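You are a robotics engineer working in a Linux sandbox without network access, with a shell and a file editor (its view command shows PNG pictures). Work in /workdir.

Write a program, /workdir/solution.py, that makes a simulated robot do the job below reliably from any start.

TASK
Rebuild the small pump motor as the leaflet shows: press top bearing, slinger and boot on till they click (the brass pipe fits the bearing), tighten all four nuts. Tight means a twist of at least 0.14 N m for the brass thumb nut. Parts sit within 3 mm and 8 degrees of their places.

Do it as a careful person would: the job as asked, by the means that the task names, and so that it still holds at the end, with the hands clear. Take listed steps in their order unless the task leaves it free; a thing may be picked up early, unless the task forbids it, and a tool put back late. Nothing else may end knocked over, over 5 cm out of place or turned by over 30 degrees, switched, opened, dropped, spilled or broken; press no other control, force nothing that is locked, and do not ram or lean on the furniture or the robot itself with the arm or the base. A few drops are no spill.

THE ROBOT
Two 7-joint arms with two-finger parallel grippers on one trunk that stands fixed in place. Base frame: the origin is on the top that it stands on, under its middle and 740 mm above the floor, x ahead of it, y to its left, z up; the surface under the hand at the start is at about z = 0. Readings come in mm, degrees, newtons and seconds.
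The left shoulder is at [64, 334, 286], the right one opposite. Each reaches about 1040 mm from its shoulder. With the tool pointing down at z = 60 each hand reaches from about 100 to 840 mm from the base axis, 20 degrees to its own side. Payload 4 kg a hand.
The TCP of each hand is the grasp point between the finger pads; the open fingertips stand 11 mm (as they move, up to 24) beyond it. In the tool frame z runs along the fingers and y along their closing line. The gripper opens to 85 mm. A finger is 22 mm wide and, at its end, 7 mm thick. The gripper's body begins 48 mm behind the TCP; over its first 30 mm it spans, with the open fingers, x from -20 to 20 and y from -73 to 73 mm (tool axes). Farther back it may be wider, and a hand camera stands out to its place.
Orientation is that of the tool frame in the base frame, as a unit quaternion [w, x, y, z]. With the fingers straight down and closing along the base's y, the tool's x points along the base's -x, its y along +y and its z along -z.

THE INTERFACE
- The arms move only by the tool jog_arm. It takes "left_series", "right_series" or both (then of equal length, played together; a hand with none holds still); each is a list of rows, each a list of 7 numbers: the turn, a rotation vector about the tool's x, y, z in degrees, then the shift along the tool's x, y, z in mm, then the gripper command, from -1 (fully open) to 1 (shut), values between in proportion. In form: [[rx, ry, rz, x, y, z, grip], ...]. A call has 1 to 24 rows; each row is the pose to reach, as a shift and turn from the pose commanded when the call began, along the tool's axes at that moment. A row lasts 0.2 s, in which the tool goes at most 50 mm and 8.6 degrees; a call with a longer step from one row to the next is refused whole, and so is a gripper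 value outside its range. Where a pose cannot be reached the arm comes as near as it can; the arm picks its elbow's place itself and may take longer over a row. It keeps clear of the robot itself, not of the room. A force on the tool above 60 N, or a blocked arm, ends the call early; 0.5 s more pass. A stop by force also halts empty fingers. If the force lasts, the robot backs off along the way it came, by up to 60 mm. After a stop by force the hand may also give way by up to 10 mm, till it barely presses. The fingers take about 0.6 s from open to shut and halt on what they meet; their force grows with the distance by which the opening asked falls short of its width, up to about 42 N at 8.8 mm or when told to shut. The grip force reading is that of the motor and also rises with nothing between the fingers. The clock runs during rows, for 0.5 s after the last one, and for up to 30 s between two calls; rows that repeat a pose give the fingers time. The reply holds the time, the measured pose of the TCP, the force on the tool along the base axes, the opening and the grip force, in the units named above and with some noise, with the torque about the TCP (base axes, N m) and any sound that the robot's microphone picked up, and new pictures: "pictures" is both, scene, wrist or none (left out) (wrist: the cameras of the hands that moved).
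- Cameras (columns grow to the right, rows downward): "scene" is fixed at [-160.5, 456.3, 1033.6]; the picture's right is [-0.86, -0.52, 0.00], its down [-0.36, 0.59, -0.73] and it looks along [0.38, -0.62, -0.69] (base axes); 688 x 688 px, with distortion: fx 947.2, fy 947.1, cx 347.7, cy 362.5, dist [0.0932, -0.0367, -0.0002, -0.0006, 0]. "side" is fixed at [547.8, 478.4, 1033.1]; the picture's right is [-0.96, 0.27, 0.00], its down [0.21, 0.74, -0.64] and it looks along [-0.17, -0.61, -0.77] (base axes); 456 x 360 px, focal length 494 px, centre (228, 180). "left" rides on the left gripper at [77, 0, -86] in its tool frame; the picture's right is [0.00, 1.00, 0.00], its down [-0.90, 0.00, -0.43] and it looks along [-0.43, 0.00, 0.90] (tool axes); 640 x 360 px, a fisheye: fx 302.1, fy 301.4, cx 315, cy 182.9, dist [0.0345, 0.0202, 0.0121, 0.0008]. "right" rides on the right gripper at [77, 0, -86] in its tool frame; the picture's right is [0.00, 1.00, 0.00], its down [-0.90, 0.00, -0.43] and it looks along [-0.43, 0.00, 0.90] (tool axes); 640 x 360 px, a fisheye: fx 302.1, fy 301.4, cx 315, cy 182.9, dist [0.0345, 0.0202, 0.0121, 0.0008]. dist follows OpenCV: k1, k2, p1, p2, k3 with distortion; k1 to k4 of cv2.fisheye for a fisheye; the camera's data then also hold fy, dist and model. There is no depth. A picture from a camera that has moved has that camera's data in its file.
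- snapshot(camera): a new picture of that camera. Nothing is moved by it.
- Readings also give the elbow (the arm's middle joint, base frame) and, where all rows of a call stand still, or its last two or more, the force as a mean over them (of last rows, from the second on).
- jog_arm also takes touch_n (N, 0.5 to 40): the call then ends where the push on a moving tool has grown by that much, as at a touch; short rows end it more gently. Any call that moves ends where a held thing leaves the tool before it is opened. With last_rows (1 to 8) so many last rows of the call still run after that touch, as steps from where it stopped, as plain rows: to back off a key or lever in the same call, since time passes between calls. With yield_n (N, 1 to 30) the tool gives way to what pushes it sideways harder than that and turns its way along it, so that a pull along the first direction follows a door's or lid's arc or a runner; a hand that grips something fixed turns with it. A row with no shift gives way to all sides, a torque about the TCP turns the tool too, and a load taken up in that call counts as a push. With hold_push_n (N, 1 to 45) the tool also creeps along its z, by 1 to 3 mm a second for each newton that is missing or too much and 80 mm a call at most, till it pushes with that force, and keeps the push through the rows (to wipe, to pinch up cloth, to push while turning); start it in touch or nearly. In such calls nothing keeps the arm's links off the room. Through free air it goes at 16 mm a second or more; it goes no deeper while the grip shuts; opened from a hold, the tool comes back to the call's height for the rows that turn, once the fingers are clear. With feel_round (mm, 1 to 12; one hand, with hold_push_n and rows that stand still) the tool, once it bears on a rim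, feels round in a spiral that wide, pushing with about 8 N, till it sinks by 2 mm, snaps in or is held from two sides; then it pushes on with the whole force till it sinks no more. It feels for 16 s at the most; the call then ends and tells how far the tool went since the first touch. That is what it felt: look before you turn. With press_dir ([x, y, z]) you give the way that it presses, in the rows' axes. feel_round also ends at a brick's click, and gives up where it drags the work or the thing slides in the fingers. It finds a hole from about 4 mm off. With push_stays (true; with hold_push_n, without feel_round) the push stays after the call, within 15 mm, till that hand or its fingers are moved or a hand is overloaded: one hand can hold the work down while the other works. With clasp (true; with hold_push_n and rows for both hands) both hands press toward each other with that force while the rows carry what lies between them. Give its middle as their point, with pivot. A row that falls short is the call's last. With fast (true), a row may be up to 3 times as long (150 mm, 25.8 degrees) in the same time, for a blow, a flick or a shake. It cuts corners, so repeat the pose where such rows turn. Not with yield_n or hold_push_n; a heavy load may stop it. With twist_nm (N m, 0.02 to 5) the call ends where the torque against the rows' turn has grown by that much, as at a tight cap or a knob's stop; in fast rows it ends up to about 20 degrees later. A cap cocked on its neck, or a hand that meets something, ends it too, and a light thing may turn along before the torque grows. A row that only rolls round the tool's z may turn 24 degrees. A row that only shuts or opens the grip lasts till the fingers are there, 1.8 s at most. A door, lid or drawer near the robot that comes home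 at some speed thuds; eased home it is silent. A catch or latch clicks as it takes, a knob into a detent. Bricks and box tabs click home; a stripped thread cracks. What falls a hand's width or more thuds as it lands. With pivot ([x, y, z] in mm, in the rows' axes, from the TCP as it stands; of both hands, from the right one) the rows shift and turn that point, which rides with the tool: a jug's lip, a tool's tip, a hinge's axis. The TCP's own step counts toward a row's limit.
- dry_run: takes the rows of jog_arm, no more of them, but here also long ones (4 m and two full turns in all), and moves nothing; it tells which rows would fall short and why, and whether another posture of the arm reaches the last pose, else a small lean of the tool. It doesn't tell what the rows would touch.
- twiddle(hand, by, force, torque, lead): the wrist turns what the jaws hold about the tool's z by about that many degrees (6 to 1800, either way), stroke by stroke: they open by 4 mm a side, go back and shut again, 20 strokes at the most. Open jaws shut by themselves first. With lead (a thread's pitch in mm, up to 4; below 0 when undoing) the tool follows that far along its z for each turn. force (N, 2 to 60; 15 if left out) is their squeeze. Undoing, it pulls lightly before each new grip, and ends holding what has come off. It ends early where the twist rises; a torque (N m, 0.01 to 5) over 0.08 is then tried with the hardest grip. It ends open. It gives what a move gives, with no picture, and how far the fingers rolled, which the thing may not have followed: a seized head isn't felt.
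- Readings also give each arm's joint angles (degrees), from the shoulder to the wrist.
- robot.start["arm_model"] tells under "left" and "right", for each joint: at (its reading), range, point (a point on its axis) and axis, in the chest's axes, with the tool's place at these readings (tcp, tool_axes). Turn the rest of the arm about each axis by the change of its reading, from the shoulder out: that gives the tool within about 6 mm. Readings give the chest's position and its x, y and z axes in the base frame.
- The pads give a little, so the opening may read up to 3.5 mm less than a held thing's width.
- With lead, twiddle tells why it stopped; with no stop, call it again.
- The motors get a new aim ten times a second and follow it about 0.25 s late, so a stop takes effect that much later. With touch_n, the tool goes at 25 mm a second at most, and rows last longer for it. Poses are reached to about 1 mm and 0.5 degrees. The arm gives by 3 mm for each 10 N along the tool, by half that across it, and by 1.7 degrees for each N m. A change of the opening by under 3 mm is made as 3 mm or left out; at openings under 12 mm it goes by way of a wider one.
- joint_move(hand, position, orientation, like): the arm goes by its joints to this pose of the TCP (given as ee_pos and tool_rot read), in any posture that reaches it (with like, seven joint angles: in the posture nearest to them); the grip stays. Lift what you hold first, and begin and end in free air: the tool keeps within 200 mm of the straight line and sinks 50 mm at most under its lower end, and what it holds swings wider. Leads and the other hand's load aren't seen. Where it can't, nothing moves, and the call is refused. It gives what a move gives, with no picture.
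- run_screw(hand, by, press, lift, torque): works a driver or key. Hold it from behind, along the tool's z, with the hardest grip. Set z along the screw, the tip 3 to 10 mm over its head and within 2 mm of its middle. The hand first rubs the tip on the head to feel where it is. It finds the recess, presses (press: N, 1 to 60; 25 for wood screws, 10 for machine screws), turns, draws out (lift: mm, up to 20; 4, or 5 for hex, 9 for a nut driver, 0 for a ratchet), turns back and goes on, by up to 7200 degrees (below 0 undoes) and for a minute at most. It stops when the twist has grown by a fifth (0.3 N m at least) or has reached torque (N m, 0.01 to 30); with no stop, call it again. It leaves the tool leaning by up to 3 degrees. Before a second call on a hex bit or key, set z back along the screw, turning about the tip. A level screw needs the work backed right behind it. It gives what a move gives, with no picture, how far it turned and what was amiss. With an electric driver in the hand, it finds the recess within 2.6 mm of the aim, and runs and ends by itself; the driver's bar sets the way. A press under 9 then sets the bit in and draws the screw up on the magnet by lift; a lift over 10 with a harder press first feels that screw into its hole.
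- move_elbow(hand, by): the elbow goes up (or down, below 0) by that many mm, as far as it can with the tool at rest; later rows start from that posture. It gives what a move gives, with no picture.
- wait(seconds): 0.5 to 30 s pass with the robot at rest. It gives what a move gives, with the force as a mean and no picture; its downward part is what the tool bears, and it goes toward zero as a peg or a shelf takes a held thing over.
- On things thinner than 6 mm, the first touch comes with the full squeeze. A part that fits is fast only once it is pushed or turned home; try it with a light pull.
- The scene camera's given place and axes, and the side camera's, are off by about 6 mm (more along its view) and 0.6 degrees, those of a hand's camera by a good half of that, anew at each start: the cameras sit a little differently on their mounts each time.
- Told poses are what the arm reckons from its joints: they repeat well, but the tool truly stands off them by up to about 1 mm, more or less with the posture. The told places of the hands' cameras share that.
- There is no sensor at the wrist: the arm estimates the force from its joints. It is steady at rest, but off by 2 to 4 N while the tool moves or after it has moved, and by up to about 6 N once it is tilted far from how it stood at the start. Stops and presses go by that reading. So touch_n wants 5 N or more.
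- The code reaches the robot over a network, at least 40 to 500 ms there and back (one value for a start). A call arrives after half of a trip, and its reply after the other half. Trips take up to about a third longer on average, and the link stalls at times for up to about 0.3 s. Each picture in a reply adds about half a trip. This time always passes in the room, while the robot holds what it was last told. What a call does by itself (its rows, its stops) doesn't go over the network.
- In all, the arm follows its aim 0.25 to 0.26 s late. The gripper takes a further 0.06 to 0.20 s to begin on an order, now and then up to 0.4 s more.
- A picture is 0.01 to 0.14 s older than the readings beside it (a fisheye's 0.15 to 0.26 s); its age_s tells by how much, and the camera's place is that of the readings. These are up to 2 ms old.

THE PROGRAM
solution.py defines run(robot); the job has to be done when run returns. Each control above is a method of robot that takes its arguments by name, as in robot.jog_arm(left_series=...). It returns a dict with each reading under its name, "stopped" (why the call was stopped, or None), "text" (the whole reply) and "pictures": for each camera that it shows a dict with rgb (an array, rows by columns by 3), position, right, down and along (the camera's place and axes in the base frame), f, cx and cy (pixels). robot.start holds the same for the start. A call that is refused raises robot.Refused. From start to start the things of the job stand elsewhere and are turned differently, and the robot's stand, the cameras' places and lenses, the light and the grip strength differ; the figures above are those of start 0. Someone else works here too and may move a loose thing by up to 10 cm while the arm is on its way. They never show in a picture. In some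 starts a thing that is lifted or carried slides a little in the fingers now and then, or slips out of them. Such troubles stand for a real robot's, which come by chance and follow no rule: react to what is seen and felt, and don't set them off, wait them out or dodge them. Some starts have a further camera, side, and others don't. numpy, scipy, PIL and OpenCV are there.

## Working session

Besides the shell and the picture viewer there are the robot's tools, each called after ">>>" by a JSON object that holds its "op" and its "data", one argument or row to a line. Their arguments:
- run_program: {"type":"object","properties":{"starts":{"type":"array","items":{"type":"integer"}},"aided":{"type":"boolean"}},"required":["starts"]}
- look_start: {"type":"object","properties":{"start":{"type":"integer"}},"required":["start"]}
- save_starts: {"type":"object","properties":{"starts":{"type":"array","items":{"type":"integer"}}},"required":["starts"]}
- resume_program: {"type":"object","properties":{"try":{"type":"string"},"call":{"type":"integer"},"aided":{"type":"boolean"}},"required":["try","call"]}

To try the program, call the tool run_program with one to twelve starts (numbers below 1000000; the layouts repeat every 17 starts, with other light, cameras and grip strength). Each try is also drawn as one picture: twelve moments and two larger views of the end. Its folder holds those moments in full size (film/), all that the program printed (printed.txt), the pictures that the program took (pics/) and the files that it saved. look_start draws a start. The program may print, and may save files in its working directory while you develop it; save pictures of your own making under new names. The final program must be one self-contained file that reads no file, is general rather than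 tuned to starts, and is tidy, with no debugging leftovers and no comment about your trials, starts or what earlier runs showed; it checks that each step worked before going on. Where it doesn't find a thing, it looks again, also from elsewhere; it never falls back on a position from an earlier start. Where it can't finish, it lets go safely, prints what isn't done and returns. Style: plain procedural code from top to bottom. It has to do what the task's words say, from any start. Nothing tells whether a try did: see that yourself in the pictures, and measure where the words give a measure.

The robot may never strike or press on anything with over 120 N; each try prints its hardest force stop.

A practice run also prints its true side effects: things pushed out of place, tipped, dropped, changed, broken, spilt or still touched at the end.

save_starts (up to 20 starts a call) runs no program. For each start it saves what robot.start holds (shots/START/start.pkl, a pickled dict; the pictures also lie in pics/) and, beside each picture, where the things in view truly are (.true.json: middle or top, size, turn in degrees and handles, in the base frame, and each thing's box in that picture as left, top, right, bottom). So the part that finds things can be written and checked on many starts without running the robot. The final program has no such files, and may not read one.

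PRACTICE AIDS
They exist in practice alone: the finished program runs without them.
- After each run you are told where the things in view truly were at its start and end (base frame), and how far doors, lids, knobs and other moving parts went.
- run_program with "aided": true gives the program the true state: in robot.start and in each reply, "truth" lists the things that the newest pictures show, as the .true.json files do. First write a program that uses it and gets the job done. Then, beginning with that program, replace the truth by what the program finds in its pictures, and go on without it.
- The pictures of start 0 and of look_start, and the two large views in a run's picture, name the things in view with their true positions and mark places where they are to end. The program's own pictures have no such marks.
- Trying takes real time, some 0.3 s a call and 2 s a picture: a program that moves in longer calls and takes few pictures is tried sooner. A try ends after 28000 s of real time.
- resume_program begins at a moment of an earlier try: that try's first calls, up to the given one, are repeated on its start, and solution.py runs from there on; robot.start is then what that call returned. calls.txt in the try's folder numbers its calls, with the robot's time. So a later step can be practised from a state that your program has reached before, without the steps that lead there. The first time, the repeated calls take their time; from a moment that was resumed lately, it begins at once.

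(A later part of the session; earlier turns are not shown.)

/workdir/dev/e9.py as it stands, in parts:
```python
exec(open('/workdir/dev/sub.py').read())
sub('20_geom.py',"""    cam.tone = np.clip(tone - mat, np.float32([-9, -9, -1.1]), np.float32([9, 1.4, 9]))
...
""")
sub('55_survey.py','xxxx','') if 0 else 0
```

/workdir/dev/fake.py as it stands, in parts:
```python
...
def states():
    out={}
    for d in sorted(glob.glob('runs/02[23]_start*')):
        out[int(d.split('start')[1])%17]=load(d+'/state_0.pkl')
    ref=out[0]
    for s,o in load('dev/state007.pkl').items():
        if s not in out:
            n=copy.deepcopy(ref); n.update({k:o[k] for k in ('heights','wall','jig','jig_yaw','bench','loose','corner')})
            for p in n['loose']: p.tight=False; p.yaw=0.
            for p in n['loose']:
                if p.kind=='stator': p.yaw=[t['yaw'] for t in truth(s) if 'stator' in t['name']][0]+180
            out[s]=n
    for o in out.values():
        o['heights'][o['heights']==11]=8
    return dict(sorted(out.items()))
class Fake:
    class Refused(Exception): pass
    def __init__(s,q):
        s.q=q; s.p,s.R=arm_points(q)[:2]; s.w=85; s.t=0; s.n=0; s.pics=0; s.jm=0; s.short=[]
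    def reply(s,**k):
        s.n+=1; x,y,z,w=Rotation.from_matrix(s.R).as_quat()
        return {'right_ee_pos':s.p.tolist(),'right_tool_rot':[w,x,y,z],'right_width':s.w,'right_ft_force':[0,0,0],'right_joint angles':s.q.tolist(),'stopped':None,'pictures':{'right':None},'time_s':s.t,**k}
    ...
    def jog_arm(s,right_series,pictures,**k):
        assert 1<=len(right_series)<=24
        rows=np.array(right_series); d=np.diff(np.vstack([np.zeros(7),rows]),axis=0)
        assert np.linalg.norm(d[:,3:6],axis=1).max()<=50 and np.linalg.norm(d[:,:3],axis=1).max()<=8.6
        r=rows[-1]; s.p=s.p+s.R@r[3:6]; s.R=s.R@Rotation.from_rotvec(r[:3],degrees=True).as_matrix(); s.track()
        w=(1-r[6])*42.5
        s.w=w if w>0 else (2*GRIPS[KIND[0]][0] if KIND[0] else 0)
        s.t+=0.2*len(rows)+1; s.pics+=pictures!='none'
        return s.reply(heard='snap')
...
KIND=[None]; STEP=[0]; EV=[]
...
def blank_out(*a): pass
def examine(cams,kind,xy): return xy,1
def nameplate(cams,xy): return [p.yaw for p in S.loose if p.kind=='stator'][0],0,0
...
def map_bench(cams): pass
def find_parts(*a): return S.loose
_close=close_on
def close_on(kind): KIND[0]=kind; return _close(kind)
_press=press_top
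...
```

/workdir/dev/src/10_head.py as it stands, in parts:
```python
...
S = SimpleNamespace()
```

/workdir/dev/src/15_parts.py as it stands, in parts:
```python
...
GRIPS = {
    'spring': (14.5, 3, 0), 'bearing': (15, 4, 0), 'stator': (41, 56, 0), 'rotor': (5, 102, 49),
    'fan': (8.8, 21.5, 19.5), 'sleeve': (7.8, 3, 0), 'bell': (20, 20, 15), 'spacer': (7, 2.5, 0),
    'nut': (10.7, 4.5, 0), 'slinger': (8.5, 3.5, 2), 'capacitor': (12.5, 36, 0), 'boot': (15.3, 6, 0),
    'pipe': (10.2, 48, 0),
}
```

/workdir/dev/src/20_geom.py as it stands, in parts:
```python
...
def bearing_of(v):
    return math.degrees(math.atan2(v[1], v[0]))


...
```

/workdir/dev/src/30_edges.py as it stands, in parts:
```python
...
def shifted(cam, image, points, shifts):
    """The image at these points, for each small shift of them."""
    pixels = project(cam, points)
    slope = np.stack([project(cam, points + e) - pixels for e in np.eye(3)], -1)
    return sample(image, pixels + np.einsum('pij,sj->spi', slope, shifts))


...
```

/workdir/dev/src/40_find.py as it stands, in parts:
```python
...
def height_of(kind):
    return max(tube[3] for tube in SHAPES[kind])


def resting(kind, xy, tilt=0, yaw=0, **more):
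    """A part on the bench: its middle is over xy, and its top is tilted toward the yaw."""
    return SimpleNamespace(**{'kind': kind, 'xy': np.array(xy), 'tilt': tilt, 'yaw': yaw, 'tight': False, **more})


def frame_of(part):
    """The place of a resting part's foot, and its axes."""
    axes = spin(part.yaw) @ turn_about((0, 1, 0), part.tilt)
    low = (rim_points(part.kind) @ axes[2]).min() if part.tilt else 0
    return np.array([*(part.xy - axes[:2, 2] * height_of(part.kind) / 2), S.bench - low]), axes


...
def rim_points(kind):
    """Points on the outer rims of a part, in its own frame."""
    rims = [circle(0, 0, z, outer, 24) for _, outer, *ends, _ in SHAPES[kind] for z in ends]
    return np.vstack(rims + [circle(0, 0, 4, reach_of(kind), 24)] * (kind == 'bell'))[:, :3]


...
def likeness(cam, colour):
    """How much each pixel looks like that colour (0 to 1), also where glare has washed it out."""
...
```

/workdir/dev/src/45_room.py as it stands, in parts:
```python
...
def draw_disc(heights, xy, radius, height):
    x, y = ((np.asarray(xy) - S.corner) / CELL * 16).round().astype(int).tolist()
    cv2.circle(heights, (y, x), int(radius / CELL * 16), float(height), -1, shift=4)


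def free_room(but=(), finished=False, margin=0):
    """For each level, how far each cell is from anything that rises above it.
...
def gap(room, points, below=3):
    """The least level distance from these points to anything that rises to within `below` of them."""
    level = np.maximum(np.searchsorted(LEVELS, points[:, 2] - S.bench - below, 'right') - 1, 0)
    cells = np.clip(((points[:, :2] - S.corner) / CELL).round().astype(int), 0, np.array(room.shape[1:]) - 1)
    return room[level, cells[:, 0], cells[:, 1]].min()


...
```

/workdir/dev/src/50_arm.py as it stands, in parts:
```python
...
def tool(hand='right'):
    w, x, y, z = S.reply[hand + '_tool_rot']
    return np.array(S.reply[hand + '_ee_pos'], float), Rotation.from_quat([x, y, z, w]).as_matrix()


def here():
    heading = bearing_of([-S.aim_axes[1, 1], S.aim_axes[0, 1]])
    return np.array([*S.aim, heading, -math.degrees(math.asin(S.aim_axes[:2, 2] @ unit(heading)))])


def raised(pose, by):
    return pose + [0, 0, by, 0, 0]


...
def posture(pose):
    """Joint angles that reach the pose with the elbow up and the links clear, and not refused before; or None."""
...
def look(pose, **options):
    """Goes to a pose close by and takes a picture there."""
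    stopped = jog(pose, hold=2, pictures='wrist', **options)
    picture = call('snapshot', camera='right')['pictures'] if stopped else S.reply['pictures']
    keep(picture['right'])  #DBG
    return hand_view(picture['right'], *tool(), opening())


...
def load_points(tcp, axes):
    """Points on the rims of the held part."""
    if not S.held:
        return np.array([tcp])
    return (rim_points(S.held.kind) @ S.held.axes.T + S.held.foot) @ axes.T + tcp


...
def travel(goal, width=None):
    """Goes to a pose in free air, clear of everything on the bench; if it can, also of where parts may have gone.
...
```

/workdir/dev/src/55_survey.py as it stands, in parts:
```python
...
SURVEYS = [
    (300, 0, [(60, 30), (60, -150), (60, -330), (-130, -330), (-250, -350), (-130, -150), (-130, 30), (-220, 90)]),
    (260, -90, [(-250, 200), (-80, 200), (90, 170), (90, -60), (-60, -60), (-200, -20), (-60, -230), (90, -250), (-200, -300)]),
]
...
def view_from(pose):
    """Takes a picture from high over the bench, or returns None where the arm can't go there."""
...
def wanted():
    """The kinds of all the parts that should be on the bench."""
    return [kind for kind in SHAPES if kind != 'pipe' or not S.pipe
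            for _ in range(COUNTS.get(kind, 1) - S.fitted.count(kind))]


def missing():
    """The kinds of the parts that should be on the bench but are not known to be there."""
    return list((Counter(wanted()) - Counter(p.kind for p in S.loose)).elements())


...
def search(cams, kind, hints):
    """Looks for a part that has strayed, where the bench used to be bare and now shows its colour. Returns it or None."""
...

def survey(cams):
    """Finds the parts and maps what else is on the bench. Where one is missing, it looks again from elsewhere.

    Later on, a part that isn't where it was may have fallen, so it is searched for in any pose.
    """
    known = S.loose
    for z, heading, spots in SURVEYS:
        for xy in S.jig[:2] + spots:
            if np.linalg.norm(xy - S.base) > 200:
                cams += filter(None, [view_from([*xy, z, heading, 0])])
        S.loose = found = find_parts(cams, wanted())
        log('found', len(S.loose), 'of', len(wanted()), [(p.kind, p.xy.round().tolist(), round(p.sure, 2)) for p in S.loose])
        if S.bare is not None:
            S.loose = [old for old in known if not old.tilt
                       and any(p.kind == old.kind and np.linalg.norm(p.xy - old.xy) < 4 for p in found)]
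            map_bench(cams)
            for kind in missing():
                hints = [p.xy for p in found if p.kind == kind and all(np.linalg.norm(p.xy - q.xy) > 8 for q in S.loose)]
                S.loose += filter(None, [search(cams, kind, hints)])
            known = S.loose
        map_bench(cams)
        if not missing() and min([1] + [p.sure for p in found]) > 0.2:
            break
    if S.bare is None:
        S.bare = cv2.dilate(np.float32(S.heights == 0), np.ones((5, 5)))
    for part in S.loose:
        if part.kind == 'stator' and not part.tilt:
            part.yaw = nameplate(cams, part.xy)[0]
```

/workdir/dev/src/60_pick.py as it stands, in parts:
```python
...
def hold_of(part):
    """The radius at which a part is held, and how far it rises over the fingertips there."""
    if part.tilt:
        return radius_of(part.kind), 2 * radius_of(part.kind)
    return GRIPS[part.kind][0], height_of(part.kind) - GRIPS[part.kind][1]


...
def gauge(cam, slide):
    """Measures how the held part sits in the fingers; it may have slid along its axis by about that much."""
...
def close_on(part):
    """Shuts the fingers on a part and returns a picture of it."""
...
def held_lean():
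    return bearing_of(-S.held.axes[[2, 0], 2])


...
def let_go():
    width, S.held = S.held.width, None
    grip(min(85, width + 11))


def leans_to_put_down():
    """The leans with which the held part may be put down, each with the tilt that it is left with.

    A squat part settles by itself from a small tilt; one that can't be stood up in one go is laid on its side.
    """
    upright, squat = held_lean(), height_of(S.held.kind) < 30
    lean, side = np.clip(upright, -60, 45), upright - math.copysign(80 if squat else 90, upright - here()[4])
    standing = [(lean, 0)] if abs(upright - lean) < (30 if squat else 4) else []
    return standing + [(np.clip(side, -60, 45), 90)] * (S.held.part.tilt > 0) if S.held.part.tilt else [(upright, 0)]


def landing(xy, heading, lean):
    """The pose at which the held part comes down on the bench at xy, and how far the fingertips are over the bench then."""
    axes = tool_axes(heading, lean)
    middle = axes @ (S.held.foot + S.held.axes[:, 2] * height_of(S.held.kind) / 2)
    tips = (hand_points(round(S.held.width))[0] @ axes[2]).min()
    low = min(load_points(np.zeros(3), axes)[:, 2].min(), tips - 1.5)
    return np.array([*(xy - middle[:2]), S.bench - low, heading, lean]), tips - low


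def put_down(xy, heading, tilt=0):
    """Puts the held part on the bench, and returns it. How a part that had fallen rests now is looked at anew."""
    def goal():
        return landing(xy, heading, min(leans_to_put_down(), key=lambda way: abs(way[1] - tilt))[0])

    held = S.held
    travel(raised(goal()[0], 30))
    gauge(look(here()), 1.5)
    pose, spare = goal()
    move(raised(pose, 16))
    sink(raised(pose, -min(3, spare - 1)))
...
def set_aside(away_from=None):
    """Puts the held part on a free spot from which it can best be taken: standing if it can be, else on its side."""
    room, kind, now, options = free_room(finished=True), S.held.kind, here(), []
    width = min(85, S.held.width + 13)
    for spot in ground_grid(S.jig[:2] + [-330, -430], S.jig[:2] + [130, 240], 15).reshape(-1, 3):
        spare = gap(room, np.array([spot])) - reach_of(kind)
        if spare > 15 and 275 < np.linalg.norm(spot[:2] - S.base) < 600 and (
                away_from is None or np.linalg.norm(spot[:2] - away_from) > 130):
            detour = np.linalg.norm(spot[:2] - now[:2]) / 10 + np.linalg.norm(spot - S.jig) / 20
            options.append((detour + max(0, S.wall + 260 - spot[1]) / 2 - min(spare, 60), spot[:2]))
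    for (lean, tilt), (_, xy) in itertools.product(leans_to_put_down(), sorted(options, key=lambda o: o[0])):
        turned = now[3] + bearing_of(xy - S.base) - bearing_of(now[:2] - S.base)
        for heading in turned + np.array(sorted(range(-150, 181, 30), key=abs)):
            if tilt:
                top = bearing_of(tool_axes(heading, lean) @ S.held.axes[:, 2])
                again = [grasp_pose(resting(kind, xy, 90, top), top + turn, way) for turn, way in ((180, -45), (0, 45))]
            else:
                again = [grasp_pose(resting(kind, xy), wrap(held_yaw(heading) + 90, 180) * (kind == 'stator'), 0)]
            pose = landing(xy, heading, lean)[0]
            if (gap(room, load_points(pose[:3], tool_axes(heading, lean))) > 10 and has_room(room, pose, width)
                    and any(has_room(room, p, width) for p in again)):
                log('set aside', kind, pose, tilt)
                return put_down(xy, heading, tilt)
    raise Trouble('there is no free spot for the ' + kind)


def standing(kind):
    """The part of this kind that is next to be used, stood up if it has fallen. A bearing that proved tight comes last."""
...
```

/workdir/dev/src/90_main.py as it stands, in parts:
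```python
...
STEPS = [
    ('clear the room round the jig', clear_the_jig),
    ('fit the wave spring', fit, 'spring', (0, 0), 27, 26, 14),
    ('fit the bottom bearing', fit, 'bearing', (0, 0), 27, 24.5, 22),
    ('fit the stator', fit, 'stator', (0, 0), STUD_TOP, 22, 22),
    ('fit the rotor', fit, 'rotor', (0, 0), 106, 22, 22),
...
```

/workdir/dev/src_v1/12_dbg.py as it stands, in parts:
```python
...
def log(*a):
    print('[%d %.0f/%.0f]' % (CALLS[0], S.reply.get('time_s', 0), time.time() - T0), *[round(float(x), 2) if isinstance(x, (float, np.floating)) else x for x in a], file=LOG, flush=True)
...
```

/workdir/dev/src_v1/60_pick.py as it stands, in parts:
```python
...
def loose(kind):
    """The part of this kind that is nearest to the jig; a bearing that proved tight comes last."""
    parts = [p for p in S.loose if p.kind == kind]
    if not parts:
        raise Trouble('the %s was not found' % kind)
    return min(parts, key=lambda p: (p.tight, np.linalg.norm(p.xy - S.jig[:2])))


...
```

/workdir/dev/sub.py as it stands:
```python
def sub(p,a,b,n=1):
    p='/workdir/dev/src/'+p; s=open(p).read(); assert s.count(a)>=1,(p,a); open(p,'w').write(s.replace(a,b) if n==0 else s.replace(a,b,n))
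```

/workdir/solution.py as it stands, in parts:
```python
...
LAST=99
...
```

```bash
cd /workdir; cat >> dev/sub.py <<'E'
def cut(f,a,b,new):
    p='/workdir/dev/src/'+f; s=open(p).read(); i=s.index(a); j=s.index(b,i) if b else len(s); open(p,'w').write(s[:i]+new+s[j:])
E
python3 - <<'E'
exec(open('/workdir/dev/sub.py').read())
cut('60_pick.py','def leans_to_put_down','def landing','''def tilts_to_put_down():
    """The tilts with which the hand can put the held part down, the best first.

    A squat part settles by itself from a small tilt; one that can't be stood up in one go is laid on its side.
    """
    if not S.held.part.tilt:
        return [0]
    upright, squat = held_lean(), height_of(S.held.kind) < 30
    least, side = (upright - np.clip(upright - tilt, -60, 45)
                   for tilt in (0, math.copysign(80 if squat else 90, upright - here()[4])))
    return [least, side] if abs(least) < (30 if squat else 4) else [side]


''')
sub('60_pick.py',"""    def goal():
        return landing(xy, heading, min(leans_to_put_down(), key=lambda way: abs(way[1] - tilt))[0])

    held = S.held
    travel(raised(goal()[0], 30))
    gauge(look(here()), 1.5)
    pose, spare = goal()
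""","""    held = S.held
    travel(raised(landing(xy, heading, held_lean() - tilt)[0], 30))
    gauge(look(here()), 1.5)
    pose, spare = landing(xy, heading, np.clip(held_lean() - tilt, -62, 47))
""")
sub('60_pick.py',"""    for (lean, tilt), (_, xy) in itertools.product(leans_to_put_down(), sorted(options, key=lambda o: o[0])):
        turned =""","""    for tilt, (_, xy) in itertools.product(tilts_to_put_down(), sorted(options, key=lambda o: o[0])):
        lean = held_lean() - tilt
        turned =""")
sub('60_pick.py',"            if tilt:\n","            if abs(tilt) > 30:\n")
cut('55_survey.py',"    known = S.loose\n    for z,","    if S.bare is None:",'''    known, studied = S.loose, []
    for z, heading, spots in SURVEYS:
        for xy in S.jig[:2] + spots:
            if np.linalg.norm(xy - S.base) > 200:
                cams += filter(None, [view_from([*xy, z, heading, 0])])
        S.loose = found = find_parts(cams, wanted())
        log('found', len(S.loose), 'of', len(wanted()), [(p.kind, p.xy.round().tolist(), round(p.sure, 2)) for p in S.loose])
        if S.bare is not None:
            S.loose = studied + [p for p in known if not p.tilt and is_among(p, found) and not is_among(p, studied)]
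            map_bench(cams)
            for kind in missing():
                part = search(cams, kind, [p.xy for p in found + known if p.kind == kind and not is_among(p, S.loose)])
                if part:
                    studied.append(part)
                    S.loose.append(part)
        map_bench(cams)
        if not missing() and (S.bare is not None or min(p.sure for p in found) > 0.2):
            break
''')
sub('55_survey.py',"def survey(",'''def is_among(part, parts):
    return any(p.kind == part.kind and np.linalg.norm(p.xy - part.xy) < 5 for p in parts)


def survey(''')
s=open('/workdir/dev/fake.py').read()
s=s.replace("        o['heights'][o['heights']==11]=8\n","""        o['heights'][o['heights']==11]=8
        o.update(refused=[],let_down=[],home=None,bare=None)
        for p in o['loose']: p.tilt=0
        vars(S).update(o); draw_disc(o['heights'],(0,0),50,999)
""")
s=s.replace("def examine(cams,kind,xy): return xy,1","def examine(cams,kind,xy): return resting(kind,xy)")
s=s.replace("def close_on(kind): KIND[0]=kind; return _close(kind)","def close_on(part): KIND[0]=hold_of(part)[0]; return _close(part)\ndef shifted(*a): return np.ones((1,1))\ndef likeness(*a): pass")
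s=s.replace("2*GRIPS[KIND[0]][0]","2*KIND[0]")
open('/workdir/dev/fake.py','w').write(s)
open('/workdir/dev/fake2.py','w').write('''# righting feasibility on the fake robot
exec(open('dev/fake.py').read().split("if __name__")[0])
_let=let_go; LAST=[None]
def let_go():
    tcp,axes=tool(); a=axes@S.held.axes[:,2]; tilt=math.degrees(math.acos(np.clip(a[2],-1,1)))
    LAST[0]=(0 if tilt<35 else 90 if tilt<135 else 180,bearing_of(a)); EV.append('[%d fall %.0f]'%(tilt,load_points(tcp,axes)[:,2].min()-S.bench)); _let()
def study(kind,xy): return resting(kind,xy,*LAST[0])
CASES=[('spacer',90),('sleeve',90),('nut',90),('nut',180),('boot',90),('boot',180),('capacitor',90),('rotor',90),('pipe',90),('fan',180),('stator',90),('slinger',180)]
for s,st in states().items():
    if sys.argv[1:] and str(s) not in sys.argv[1:]: continue
    rng=np.random.default_rng(s)
    for kind,tilt in CASES:
        vars(S).clear(); vars(S).update(copy.deepcopy(st)); EV.clear(); STEP[0]=''
        done=[x[2] for x in STEPS if x[1] is fit]; done=done[:done.index(kind if kind!='pipe' else 'bell')]; S.fitted=done
        for k in done:
            for p in S.loose:
                if p.kind==k: S.loose=[q for q in S.loose if q is not p]; break
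        p=[q for q in S.loose if q.kind==kind][0]; room=free_room([p]); home=p.xy.copy()
        for i in range(200):
            p.tilt=tilt; p.yaw=rng.random()*360; p.xy=home+(S.jig[:2]-home)*rng.random()+rng.normal(size=2)*25; f,a=frame_of(p)
            if gap(room,rim_points(kind)@a.T+f,0)>0 and np.abs(p.xy-S.jig[:2]).max()>65: break
        rel=(p.xy-S.jig[:2]).round()
        pose=np.array([*(S.jig[:2]+[-130,30]),300,0,0]); S.robot=F=Fake(posture(pose)); S.reply=F.reply(); S.aim,S.aim_axes=tool(); t0=time.time(); ok='OK'
        try: standing(kind)
        except Trouble as e: ok='FAIL %s'%e
        print(s,kind,tilt,rel,round(p.yaw),ok,'cpu %.0f'%(time.time()-t0),' '.join(EV),F.short[:2] or '',flush=True)
''')
E
export OMP_NUM_THREADS=1; (python3 dev/fake.py 0 1 2 3 4 5 6 7 8 > /tmp/f1.txt 2>&1 & python3 dev/fake.py 9 10 11 12 13 14 15 16 > /tmp/f2.txt 2>&1; wait); cat /tmp/f1.txt /tmp/f2.txt | cut -c1-250
```

```text
0 OK t 1028 calls 535 jm 66 pics 112 cpu 20 noroute 2 via 0 3:stator(10) 6:sleeve(20) 7:bearing(29) 12:spacer(-29) 21:slinger(14) 23:capacitor(10) 24:boot(14) [(7, [405.0, -400.0, 59.0])]
1 OK t 1115 calls 574 jm 70 pics 118 cpu 27 noroute 2 via 0 2:bearing(0) 3:stator(10) 6:sleeve(14) 11:bell(14) 12:spacer(25) 13:spacer(-35) 18:nut(20) 23:capacitor(5) 24:boot(5) []
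2 OK t 1064 calls 569 jm 71 pics 118 cpu 28 noroute 0 via 1 2:bearing(14) 3:stator(25) 5:fan(5) 7:bearing(29) 13:spacer(5) 14:spacer(10) 16:nut(25) 21:slinger(35) 24:boot(5) []
3 OK t 1006 calls 511 jm 62 pics 106 cpu 22 noroute 8 via 0 2:bearing(0) 2:bearing(14) 3:stator(20) 19:nut(-10) 24:boot(20) [(3, [203.0, -321.0, 69.0]), (3, [203.0, -321.0, 69.0])]
4 OK t 1034 calls 542 jm 66 pics 112 cpu 21 noroute 2 via 0 2:rotor(5) 2:bearing(29) 5:fan(29) 6:sleeve(-50) 18:nut(-10) 23:capacitor(20) 24:boot(25) []
5 OK t 1126 calls 577 jm 72 pics 118 cpu 33 noroute 8 via 2 0:spacer(-29) 1:spring(-10) 2:bearing(0) 2:bearing(-25) 3:stator(20) 12:spacer(-35) 21:slinger(10) 23:capacitor(35) 24:boot(20) []
6 OK t 1156 calls 613 jm 74 pics 124 cpu 27 noroute 0 via 0 1:spring(20) 2:bearing(-5) 5:fan(10) 7:bearing(14) 13:spacer(14) 15:spacer(29) 16:nut(10) 18:nut(25) 19:nut(20) 21:slinger(25) 23:capacitor(10) []
7 OK t 1089 calls 557 jm 69 pics 115 cpu 30 noroute 4 via 1 2:bearing(0) 3:stator(-5) 12:spacer(-55) 15:spacer(29) 16:nut(5) 17:nut(25) 23:capacitor(14) 24:boot(5) []
8 OK t 1122 calls 572 jm 72 pics 118 cpu 26 noroute 4 via 2 1:spring(-29) 2:bearing(14) 3:stator(29) 5:fan(10) 15:spacer(10) 16:nut(29) 17:nut(10) 18:nut(10) 21:slinger(20) []
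9 OK t 1051 calls 573 jm 70 pics 118 cpu 24 noroute 0 via 0 2:rotor(5) 2:bearing(5) 2:bearing(0) 2:bearing(25) 11:bell(20) 12:spacer(10) 13:spacer(5) 23:capacitor(-10) 24:boot(20) [('wall', 2), (2, [110.0, -110.0, 28.0]), (2, [110.0, -110.0, 28.0])]
10 OK t 1077 calls 559 jm 69 pics 115 cpu 33 noroute 10 via 1 3:stator(5) 6:sleeve(25) 15:spacer(35) 16:nut(-35) 17:nut(5) 18:nut(-20) 21:slinger(20) 23:capacitor(25) []
11 OK t 1107 calls 581 jm 73 pics 121 cpu 32 noroute 6 via 1 2:bearing(5) 2:bearing(0) 2:bearing(20) 5:fan(25) 6:sleeve(-14) 12:spacer(10) 14:spacer(10) 21:slinger(5) 23:capacitor(10) 24:boot(29) []
12 OK t 1012 calls 527 jm 64 pics 109 cpu 21 noroute 4 via 0 1:spring(14) 2:rotor(10) 6:sleeve(5) 13:spacer(29) 14:spacer(14) 21:slinger(29) []
13 FAIL fit the stator: no way leads to where the hand has to go t 99 calls 57 jm 7 pics 12 cpu 4 noroute 4 via 0 2:bearing(0) []
14 OK t 1185 calls 619 jm 78 pics 127 cpu 34 noroute 4 via 2 2:rotor(10) 2:bearing(-5) 6:sleeve(20) 7:bearing(20) 12:spacer(14) 16:nut(14) 17:nut(10) 18:nut(25) 19:nut(29) 21:slinger(14) 23:capacitor(25) 24:boot(-40) []
15 OK t 1144 calls 598 jm 74 pics 124 cpu 26 noroute 0 via 0 1:spring(20) 2:bearing(-40) 2:bearing(0) 2:bearing(-29) 3:stator(5) 6:sleeve(14) 15:spacer(14) 16:nut(25) 21:slinger(29) 23:capacitor(10) 24:boot(10) []
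16 OK t 1013 calls 537 jm 66 pics 112 cpu 29 noroute 6 via 0 2:rotor(14) 6:sleeve(5) 13:spacer(10) 14:spacer(35) 15:spacer(5) 17:nut(14) 23:capacitor(14) []
```

```bash
cd /workdir; export OMP_NUM_THREADS=1; (timeout 560 python3 dev/fake2.py 0 1 2 3 4 5 6 7 8 > /tmp/f1.txt 2>&1 & timeout 560 python3 dev/fake2.py 9 10 11 12 13 14 15 16 > /tmp/f2.txt 2>&1; wait); cat /tmp/f1.txt /tmp/f2.txt | wc -l; head -24 /tmp/f1.txt | cut -c1-200; cat /tmp/f1.txt /tmp/f2.txt | grep -v " OK " | cut -c1-200
```

```text
204
0 spacer 90 [ 84. -75.] 229 OK cpu 2 :capacitor(0) [0 fall -3] :spacer(-49) [0 fall 11] 
0 sleeve 90 [-220.  -63.] 309 FAIL the sleeve could not be stood up cpu 12 :sleeve(44) [80 fall -2] :sleeve(45) [80 fall -2] :sleeve(-59) [80 fall -2] :sleeve(-59) [80 fall -2] :sleeve(-59) [80 fall -
0 nut 90 [101.  48.] 206 FAIL the hand has no room to take the nut cpu 0  
0 nut 180 [124.  21.] 146 FAIL there is no free spot for the nut cpu 3 :nut(170) 
0 boot 90 [-210.   47.] 131 OK cpu 19 :boot(-129) [80 fall -3] :boot(45) [80 fall -3] :boot(45) [80 fall -3] :boot(44) [80 fall -3] :boot(45) [79 fall -3] :boot(-49) [0 fall 5] 
0 boot 180 [-127.   68.] 342 FAIL there is no free spot for the boot cpu 3 :boot(130) 
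0 capacitor 90 [  -8. -109.] 21 FAIL the hand has no room to take the capacitor cpu 0  
0 rotor 90 [  -1. -135.] 292 OK cpu 1 :rotor(45) [0 fall -3] 
0 pipe 90 [   5. -126.] 189 OK cpu 4 :spacer(0) [0 fall -1] :pipe(80) [90 fall -1] :pipe(-49) [0 fall -3] 
0 fan 180 [-238. -294.] 206 OK cpu 5 :fan(130) [84 fall -3] :fan(-44) [0 fall 5] [('', [192.0, -86.0, 68.0]), ('', [192.0, -86.0, 68.0])]
0 stator 90 [-131. -135.] 212 OK cpu 1 :stator(105) [90 fall -3] :stator(45) [0 fall -3] 
0 slinger 180 [-120.   20.] 70 FAIL there is no free spot for the slinger cpu 3 :slinger(130) 
1 spacer 90 [-94. -23.] 198 FAIL the hand has no room to take the spacer cpu 0  
1 sleeve 90 [-46. -78.] 119 FAIL the hand has no room to take the sleeve cpu 0  
1 nut 90 [ 41. -79.] 48 FAIL the hand has no room to take the nut cpu 0  
1 nut 180 [105. -62.] 270 FAIL there is no free spot for the nut cpu 3 :nut(130) [('', [480.0, -305.0, 25.0]), ('', [480.0, -305.0, 25.0])]
1 boot 90 [-91. -56.] 14 FAIL the hand has no room to take the boot cpu 0  
1 boot 180 [ -98. -150.] 99 FAIL there is no free spot for the boot cpu 7 :boot(130) 
1 capacitor 90 [-109.   16.] 301 OK cpu 1 :capacitor(-115) [90 fall -0] :capacitor(45) [0 fall -3] [('', [260.0, -122.0, 27.0]), ('', [260.0, -122.0, 27.0])]
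1 rotor 90 [ 112. -373.] 299 OK cpu 1 :rotor(-80) [90 fall -3] :rotor(45) [0 fall -3] 
1 pipe 90 [ -12. -102.] 143 OK cpu 3 :pipe(129) [90 fall -1] :pipe(45) [0 fall -3] [('', [176.0, -30.0, 57.0]), ('', [176.0, -30.0, 57.0])]
1 fan 180 [ -36. -213.] 235 FAIL the fan could not be stood up cpu 10 :fan(-150) [90 fall -3] :fan(45) [80 fall -3] :fan(45) [80 fall -3] :fan(45) [80 fall -3] :fan(45) [80 fall -3] :fan(45) [80 fall 
1 stator 90 [-174. -203.] 359 OK cpu 0 :stator(45) [0 fall -3] 
1 slinger 180 [-46. -89.] 211 FAIL there is no free spot for the slinger cpu 3 :slinger(-165) 
0 sleeve 90 [-220.  -63.] 309 FAIL the sleeve could not be stood up cpu 12 :sleeve(44) [80 fall -2] :sleeve(45) [80 fall -2] :sleeve(-59) [80 fall -2] :sleeve(-59) [80 fall -2] :sleeve(-59) [80 fall -
0 nut 90 [101.  48.] 206 FAIL the hand has no room to take the nut cpu 0  
0 nut 180 [124.  21.] 146 FAIL there is no free spot for the nut cpu 3 :nut(170) 
0 boot 180 [-127.   68.] 342 FAIL there is no free spot for the boot cpu 3 :boot(130) 
0 capacitor 90 [  -8. -109.] 21 FAIL the hand has no room to take the capacitor cpu 0  
0 slinger 180 [-120.   20.] 70 FAIL there is no free spot for the slinger cpu 3 :slinger(130) 
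1 spacer 90 [-94. -23.] 198 FAIL the hand has no room to take the spacer cpu 0  
1 sleeve 90 [-46. -78.] 119 FAIL the hand has no room to take the sleeve cpu 0  
1 nut 90 [ 41. -79.] 48 FAIL the hand has no room to take the nut cpu 0  
1 nut 180 [105. -62.] 270 FAIL there is no free spot for the nut cpu 3 :nut(130) [('', [480.0, -305.0, 25.0]), ('', [480.0, -305.0, 25.0])]
1 boot 90 [-91. -56.] 14 FAIL the hand has no room to take the boot cpu 0  
1 boot 180 [ -98. -150.] 99 FAIL there is no free spot for the boot cpu 7 :boot(130) 
1 fan 180 [ -36. -213.] 235 FAIL the fan could not be stood up cpu 10 :fan(-150) [90 fall -3] :fan(45) [80 fall -3] :fan(45) [80 fall -3] :fan(45) [80 fall -3] :fan(45) [80 fall -3] :fan(45) [80 fall 
1 slinger 180 [-46. -89.] 211 FAIL there is no free spot for the slinger cpu 3 :slinger(-165) 
2 sleeve 90 [-143. -177.] 186 FAIL the sleeve could not be stood up cpu 15 :sleeve(115) [80 fall -1] :sleeve(45) [80 fall -2] :sleeve(45) [80 fall -2] :sleeve(44) [80 fall -2] :sleeve(45) [80 fall -2]
2 nut 90 [ 23. -77.] 321 FAIL the hand has no room to take the nut cpu 0  
2 nut 180 [ 130. -160.] 36 FAIL there is no free spot for the nut cpu 4 :nut(140) [('', [468.0, -401.0, 68.0]), ('', [468.0, -401.0, 68.0])]
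2 boot 180 [-248.   37.] 300 FAIL there is no free spot for the boot cpu 3 :boot(130) 
2 fan 180 [-35. -91.] 352 FAIL there is no free spot for the fan cpu 3 :fan(-155) 
2 slinger 180 [75. 62.] 198 FAIL there is no free spot for the slinger cpu 3 :slinger(-140) 
3 spacer 90 [ 19. -98.] 31 FAIL the hand has no room to take the spacer cpu 1  
3 sleeve 90 [ 14. -87.] 34 FAIL no way leads to where the hand has to go cpu 9 :spacer(0) [0 fall -2] :sleeve(-124) 
3 nut 90 [-80.  35.] 264 FAIL the hand has no room to take the nut cpu 0  
3 nut 180 [-92.   7.] 225 FAIL there is no free spot for the nut cpu 3 :nut(130) 
3 boot 90 [-91. -15.] 190 FAIL the boot could not be stood up cpu 15 :boot(-65) [79 fall -3] :boot(45) [80 fall -3] :boot(45) [80 fall -3] :boot(45) [79 fall -3] :boot(45) [80 fall -3] :boot(45) [80 f
3 boot 180 [-98. -21.] 125 FAIL there is no free spot for the boot cpu 3 :boot(130) 
3 fan 180 [-155.  -81.] 38 FAIL the fan could not be stood up cpu 8 :fan(130) [85 fall -3] :fan(45) [79 fall -3] :fan(45) [80 fall -3] :fan(45) [80 fall -3] :fan(45) [80 fall -3] :fan(45) [80 fall -3]
3 slinger 180 [-57. 101.] 240 FAIL there is no free spot for the slinger cpu 4 :slinger(130) 
4 spacer 90 [113.  47.] 340 FAIL the spacer could not be stood up cpu 13 :spacer(70) [80 fall -2] :spacer(45) [80 fall -1] :spacer(45) [80 fall -1] :spacer(45) [80 fall -1] :spacer(45) [80 fall -1] :s
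4 sleeve 90 [-159.  -47.] 219 FAIL the sleeve could not be stood up cpu 13 :nut(14) [0 fall -2] :sleeve(-124) [80 fall -1] :sleeve(-135) [79 fall -2] :sleeve(45) [80 fall -2] :sleeve(45) [80 fall -2] 
4 nut 90 [-76. -35.] 179 FAIL the hand has no room to take the nut cpu 0  
4 nut 180 [-124.  -14.] 126 FAIL there is no free spot for the nut cpu 3 :nut(130) 
4 boot 90 [ -25. -101.] 173 FAIL the hand has no room to take the boot cpu 0  
4 boot 180 [  10. -102.] 284 FAIL there is no free spot for the boot cpu 3 :boot(130) 
4 fan 180 [-102. -438.] 237 FAIL the fan could not be stood up cpu 8 :fan(130) [85 fall -3] :fan(45) [80 fall -3] :fan(45) [80 fall -3] :fan(45) [79 fall -3] :fan(45) [80 fall -3] :fan(45) [80 fall -3
4 slinger 180 [-113.   98.] 342 FAIL there is no free spot for the slinger cpu 3 :slinger(130) 
5 spacer 90 [  15. -114.] 19 FAIL the spacer could not be stood up cpu 14 :spacer(-105) [80 fall -0] :spacer(45) [79 fall -1] :spacer(44) [80 fall -1] :spacer(45) [79 fall -1] :spacer(45) [79 fall -1]
5 sleeve 90 [ -66. -174.] 141 FAIL the sleeve could not be stood up cpu 20 :sleeve(-124) [80 fall -1] :sleeve(-135) [79 fall -2] :sleeve(-135) [80 fall -2] :sleeve(-135) [79 fall -2] :sleeve(45) [80 f
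5 nut 90 [-50. 134.] 314 FAIL the nut could not be stood up cpu 13 :nut(75) [80 fall -3] :nut(45) [80 fall -1] :nut(45) [80 fall -1] :nut(45) [80 fall -1] :nut(45) [80 fall -1] :nut(45) [80 fall -1] :
5 nut 180 [ 47. 119.] 200 FAIL there is no free spot for the nut cpu 5 :nut(130) 
5 boot 90 [-107.  -60.] 246 FAIL the hand has no room to take the boot cpu 0  
5 boot 180 [-142.  -82.] 287 FAIL there is no free spot for the boot cpu 3 :boot(130) 
5 capacitor 90 [-104.   -8.] 333 FAIL the hand has no room to take the capacitor cpu 0  
5 slinger 180 [-103.   37.] 320 FAIL there is no free spot for the slinger cpu 3 :slinger(130) 
6 spacer 90 [-123.  101.] 194 FAIL there is no free spot for the spacer cpu 4 :spacer(109) [80 fall -0] :spacer(130) 
6 sleeve 90 [ -27. -106.] 243 FAIL the sleeve could not be stood up cpu 11 :sleeve(-90) [80 fall 0] :sleeve(45) [79 fall -2] :sleeve(45) [80 fall -2] :sleeve(45) [80 fall -2] :sleeve(45) [80 fall -2] 
6 nut 90 [-147.  -87.] 306 FAIL the nut could not be stood up cpu 14 :nut(-64) [80 fall -2] :nut(45) [80 fall -1] :nut(45) [80 fall -1] :nut(45) [80 fall -1] :nut(45) [80 fall -1] :nut(45) [80 fall -1
6 nut 180 [-128. -101.] 67 FAIL there is no free spot for the nut cpu 3 :nut(130) 
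6 boot 90 [82. 16.] 322 FAIL the hand has no room to take the boot cpu 0  
6 boot 180 [129.   6.] 301 FAIL there is no free spot for the boot cpu 3 :boot(170) 
6 capacitor 90 [-90.  16.] 294 FAIL the hand has no room to take the capacitor cpu 0  
6 pipe 90 [  -3. -101.] 79 FAIL the hand has no room to take the pipe cpu 1  
6 fan 180 [-101. -266.] 341 FAIL the fan could not be stood up cpu 9 :fan(130) [85 fall -3] :fan(45) [80 fall -3] :fan(44) [79 fall -3] :fan(44) [80 fall -3] :fan(45) [80 fall -3] :fan(45) [80 fall -3
6 slinger 180 [-25. -82.] 86 FAIL there is no free spot for the slinger cpu 3 :slinger(130) 
7 spacer 90 [-71. -31.] 358 FAIL the hand has no room to take the spacer cpu 0  
7 sleeve 90 [  -1. -138.] 13 FAIL the sleeve could not be stood up cpu 13 :sleeve(44) [79 fall -2] :sleeve(45) [79 fall -2] :sleeve(45) [79 fall -2] :sleeve(45) [80 fall -2] :sleeve(45) [80 fall -2] :
7 nut 90 [-93. -95.] 227 FAIL the nut could not be stood up cpu 13 :nut(-95) [80 fall 0] :nut(44) [79 fall -1] :nut(45) [80 fall -1] :nut(45) [79 fall -1] :nut(45) [80 fall -1] :nut(45) [80 fall -1] :
7 nut 180 [ -8. -73.] 69 FAIL there is no free spot for the nut cpu 3 :nut(130) 
7 boot 90 [-156.   63.] 317 FAIL the boot could not be stood up cpu 13 :boot(54) [80 fall -3] :boot(45) [80 fall -3] :boot(45) [80 fall -3] :boot(45) [80 fall -3] :boot(45) [80 fall -3] :boot(45) [80 
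7 boot 180 [-212.  116.] 267 FAIL no way leads to where the hand has to go cpu 4  
7 capacitor 90 [-107.  -20.] 314 FAIL there is no free spot for the capacitor cpu 5 :capacitor(135) 
7 rotor 90 [  65. -238.] 140 FAIL the hand has no room to take the rotor cpu 0  
7 fan 180 [ 10. -93.] 77 FAIL there is no free spot for the fan cpu 4 :fan(130) 
7 slinger 180 [ -59. -104.] 325 FAIL there is no free spot for the slinger cpu 3 :slinger(130) 
8 spacer 90 [ 69. -72.] 39 FAIL the hand has no room to take the spacer cpu 0  
8 nut 90 [  -2. -102.] 92 FAIL there is no free spot for the nut cpu 3 :capacitor(0) [0 fall -3] :nut(124) 
8 nut 180 [  -2. -186.] 328 FAIL there is no free spot for the nut cpu 3 :nut(-160) 
8 boot 180 [-75. 117.] 48 FAIL there is no free spot for the boot cpu 6 :boot(150) 
8 capacitor 90 [-68. -74.] 166 FAIL the hand has no room to take the capacitor cpu 0  
8 fan 180 [ -39. -107.] 266 FAIL there is no free spot for the fan cpu 2 :fan(-170) 
8 slinger 180 [-95.  13.] 160 FAIL there is no free spot for the slinger cpu 3 :slinger(130) 
9 spacer 90 [103.  -6.] 332 FAIL the spacer could not be stood up cpu 18 :spacer(65) [80 fall -2] :spacer(45) [80 fall -1] :spacer(45) [79 fall -1] :spacer(45) [80 fall -1] :spacer(45) [80 fall -1] :s
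9 sleeve 90 [-42.  78.] 335 FAIL the hand has no room to take the sleeve cpu 0  
9 nut 90 [-101. -155.] 260 FAIL the nut could not be stood up cpu 15 :nut(70) [80 fall -2] :nut(45) [79 fall -1] :nut(45) [80 fall -1] :nut(44) [80 fall -1] :nut(45) [80 fall -1] :nut(45) [80 fall -1]
9 nut 180 [-86. -10.] 282 FAIL there is no free spot for the nut cpu 7 :boot(-45) [0 fall -3] :nut(130) 
9 boot 90 [-83.   8.] 229 FAIL the hand has no room to take the boot cpu 0  
9 boot 180 [-85.  33.] 136 FAIL there is no free spot for the boot cpu 4 :boot(130) 
9 capacitor 90 [-73. -56.] 128 FAIL the hand has no room to take the capacitor cpu 0  
9 fan 180 [ 11. -94.] 187 FAIL no way leads to where the hand has to go cpu 9 :fan(135) [90 fall -3] [('', [391.0, -34.0, 26.0]), ('', [391.0, -34.0, 26.0])]
9 slinger 180 [-142.   98.] 86 FAIL there is no free spot for the slinger cpu 4 :slinger(130) 
10 spacer 90 [-18. -86.] 344 FAIL the hand has no room to take the spacer cpu 0  
10 sleeve 90 [-178.   -8.] 185 FAIL the sleeve could not be stood up cpu 15 :sleeve(-119) [80 fall -1] :sleeve(45) [79 fall -2] :sleeve(45) [80 fall -2] :sleeve(45) [80 fall -2] :sleeve(45) [80 fall -
10 nut 90 [-91.  20.] 186 FAIL the hand has no room to take the nut cpu 1  
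10 nut 180 [-98.  31.] 94 FAIL there is no free spot for the nut cpu 3 :nut(145) 
10 boot 90 [-65.  76.] 122 FAIL the boot could not be stood up cpu 15 :boot(45) [80 fall -3] :boot(45) [80 fall -3] :boot(45) [79 fall -3] :boot(45) [80 fall -3] :boot(45) [80 fall -3] :boot(45) [79 f
10 boot 180 [-96.  53.] 233 FAIL there is no free spot for the boot cpu 4 :boot(135) 
10 pipe 90 [   2. -201.] 5 FAIL the hand has no room to take the pipe cpu 0  
10 fan 180 [-134. -212.] 83 FAIL the fan could not be stood up cpu 11 :fan(130) [85 fall -3] :fan(45) [80 fall -3] :fan(45) [80 fall -3] :fan(45) [80 fall -3] :fan(45) [80 fall -3] :fan(45) [79 fall -
10 slinger 180 [-115.  -26.] 66 FAIL there is no free spot for the slinger cpu 4 :slinger(130) 
11 spacer 90 [-81.  36.] 239 FAIL the hand has no room to take the spacer cpu 0  
11 sleeve 90 [-105.  -76.] 353 FAIL the sleeve could not be stood up cpu 12 :sleeve(-75) [80 fall -3] :sleeve(44) [80 fall -2] :sleeve(45) [80 fall -2] :sleeve(45) [80 fall -2] :sleeve(45) [80 fall -2
11 nut 90 [110. -53.] 312 FAIL the nut could not be stood up cpu 13 :nut(-80) [80 fall -3] :nut(44) [80 fall -1] :nut(45) [80 fall -1] :nut(45) [80 fall -1] :nut(45) [79 fall -1] :nut(44) [80 fall -1]
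11 nut 180 [ 75. -64.] 242 FAIL there is no free spot for the nut cpu 3 :nut(-155) 
11 boot 180 [-124.  -54.] 326 FAIL there is no free spot for the boot cpu 3 :boot(130) 
11 stator 90 [ -23. -110.] 24 FAIL the hand has no room to take the stator cpu 0  
11 slinger 180 [-82. -96.] 267 FAIL there is no free spot for the slinger cpu 3 :slinger(130) 
12 spacer 90 [  72. -346.] 126 FAIL the spacer could not be stood up cpu 15 :spacer(105) [79 fall -0] :spacer(45) [80 fall -1] :spacer(45) [80 fall -1] :spacer(45) [80 fall -1] :spacer(45) [80 fall -1
12 sleeve 90 [-194. -179.] 38 FAIL there is no free spot for the sleeve cpu 2 :sleeve(-140) 
12 nut 90 [39. 83.] 147 FAIL the hand has no room to take the nut cpu 0  
12 nut 180 [40. 82.] 151 FAIL there is no free spot for the nut cpu 3 :nut(-140) 
12 boot 90 [-87.  90.] 295 FAIL the boot could not be stood up cpu 12 :boot(95) [80 fall -3] :boot(45) [80 fall -3] :boot(45) [80 fall -3] :boot(45) [79 fall -3] :boot(45) [80 fall -3] :boot(45) [80 f
12 boot 180 [-112.  105.] 250 FAIL there is no free spot for the boot cpu 3 :boot(130) 
12 capacitor 90 [-87.  18.] 250 FAIL the hand has no room to take the capacitor cpu 0  
12 rotor 90 [-110.  -23.] 20 FAIL the hand has no room to take the rotor cpu 0  
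12 slinger 180 [-175. -145.] 319 FAIL there is no free spot for the slinger cpu 3 :slinger(130) 
13 spacer 90 [   3. -154.] 186 FAIL the spacer could not be stood up cpu 15 :spacer(64) [80 fall -2] :spacer(45) [80 fall -1] :spacer(44) [80 fall -1] :spacer(45) [80 fall -1] :spacer(45) [80 fall -1]
13 sleeve 90 [-251.  -20.] 348 FAIL the sleeve could not be stood up cpu 13 :sleeve(45) [80 fall -2] :sleeve(44) [80 fall -2] :sleeve(45) [80 fall -2] :sleeve(45) [80 fall -2] :sleeve(45) [80 fall -2]
13 nut 90 [  8. 115.] 266 FAIL no way leads to where the hand has to go cpu 8 :nut(35) [0 fall -2] :nut(90) [80 fall -0] 
13 nut 180 [-12. 133.] 158 FAIL there is no free spot for the nut cpu 4 :nut(135) 
13 boot 90 [137. -18.] 347 FAIL the boot could not be stood up cpu 13 :boot(80) [80 fall -3] :boot(45) [80 fall -3] :boot(45) [80 fall -3] :boot(45) [80 fall -3] :boot(45) [80 fall -3] :boot(44) [80 f
13 boot 180 [ 91. -38.] 216 FAIL there is no free spot for the boot cpu 4 :boot(145) 
13 fan 180 [ -48. -137.] 192 FAIL no way leads to where the hand has to go cpu 6 :fan(130) [85 fall -3] 
13 slinger 180 [-11. -74.] 229 FAIL there is no free spot for the slinger cpu 4 :slinger(-140) 
14 spacer 90 [ 12. 141.] 57 FAIL the spacer could not be stood up cpu 13 :spacer(45) [80 fall -1] :spacer(45) [80 fall -1] :spacer(45) [80 fall -1] :spacer(45) [80 fall -1] :spacer(45) [80 fall -1] :s
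14 nut 90 [ 97. -20.] 69 FAIL the hand has no room to take the nut cpu 0  
14 nut 180 [77. 42.] 239 FAIL there is no free spot for the nut cpu 3 :nut(-140) 
14 boot 90 [-92. -12.] 17 FAIL the hand has no room to take the boot cpu 0  
14 boot 180 [-103.  -16.] 286 FAIL there is no free spot for the boot cpu 3 :boot(130) [('', [223.0, -308.0, 55.0])]
14 capacitor 90 [-93. -29.] 242 FAIL the hand has no room to take the capacitor cpu 0  
14 fan 180 [-110. -222.] 28 FAIL the fan could not be stood up cpu 10 :fan(130) [85 fall -3] :fan(45) [80 fall -3] :fan(45) [80 fall -3] :fan(44) [79 fall -3] :fan(45) [79 fall -3] :fan(44) [80 fall -
14 slinger 180 [-154.  128.] 326 FAIL no way leads to where the hand has to go cpu 4  
15 spacer 90 [ 82. -52.] 206 FAIL the spacer could not be stood up cpu 11 :spacer(-124) [80 fall -1] :spacer(-135) [79 fall -1] :spacer(45) [80 fall -1] :spacer(45) [80 fall -1] :spacer(45) [80 fall -
15 sleeve 90 [  38. -142.] 140 FAIL the sleeve could not be stood up cpu 10 :sleeve(-135) [79 fall -2] :sleeve(45) [80 fall -2] :sleeve(45) [80 fall -2] :sleeve(45) [80 fall -2] :sleeve(45) [79 fall -
15 nut 90 [  98. -157.] 27 FAIL the nut could not be stood up cpu 14 :nut(64) [80 fall -2] :nut(45) [80 fall -1] :nut(45) [80 fall -1] :nut(45) [80 fall -1] :nut(45) [80 fall -1] :nut(45) [79 fall -1]
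15 nut 180 [  93. -180.] 94 FAIL there is no free spot for the nut cpu 3 :nut(130) 
15 boot 180 [36. 93.] 93 FAIL there is no free spot for the boot cpu 3 :boot(-140) 
15 capacitor 90 [-56.  76.] 20 FAIL the hand has no room to take the capacitor cpu 0  
15 pipe 90 [-38. -82.] 358 FAIL the hand has no room to take the pipe cpu 0  
15 fan 180 [-253. -432.] 204 FAIL the fan could not be stood up cpu 10 :fan(130) [85 fall -3] :fan(45) [80 fall -3] :fan(45) [80 fall -3] :fan(45) [80 fall -3] :fan(45) [80 fall -3] :fan(45) [80 fall 
15 slinger 180 [-159.  -21.] 206 FAIL there is no free spot for the slinger cpu 3 :slinger(130) 
16 spacer 90 [-105. -158.] 224 FAIL the spacer could not be stood up cpu 14 :spacer(-115) [80 fall -0] :spacer(44) [80 fall -1] :spacer(45) [80 fall -1] :spacer(44) [80 fall -1] :spacer(45) [80 fall -
16 sleeve 90 [-122.  -15.] 142 FAIL the sleeve could not be stood up cpu 11 :sleeve(100) [80 fall 0] :sleeve(45) [80 fall -2] :sleeve(45) [80 fall -2] :sleeve(45) [80 fall -2] :sleeve(45) [80 fall -2]
16 nut 90 [-96.  76.] 202 FAIL the nut could not be stood up cpu 13 :nut(84) [80 fall -1] :nut(45) [80 fall -1] :nut(45) [80 fall -1] :nut(45) [80 fall -1] :nut(45) [80 fall -1] :nut(45) [80 fall -1] 
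16 nut 180 [-80. 116.] 340 FAIL there is no free spot for the nut cpu 6 :nut(135) 
16 boot 90 [118.  45.] 52 FAIL the boot could not be stood up cpu 15 :boot(-80) [80 fall -3] :boot(45) [79 fall -3] :boot(45) [80 fall -3] :boot(45) [80 fall -3] :boot(45) [80 fall -3] :boot(45) [80 f
16 boot 180 [54. 95.] 221 FAIL there is no free spot for the boot cpu 4 :boot(130) 
16 capacitor 90 [-163.  -23.] 32 FAIL the hand has no room to take the capacitor cpu 0  
16 fan 180 [ -87. -202.] 29 FAIL the fan could not be stood up cpu 11 :fan(140) [95 fall -3] :fan(44) [80 fall -3] :fan(45) [80 fall -3] :fan(45) [80 fall -3] :fan(45) [80 fall -3] :fan(45) [79 fall -
16 slinger 180 [-117.   60.] 157 FAIL there is no free spot for the slinger cpu 4 :slinger(130) 
```

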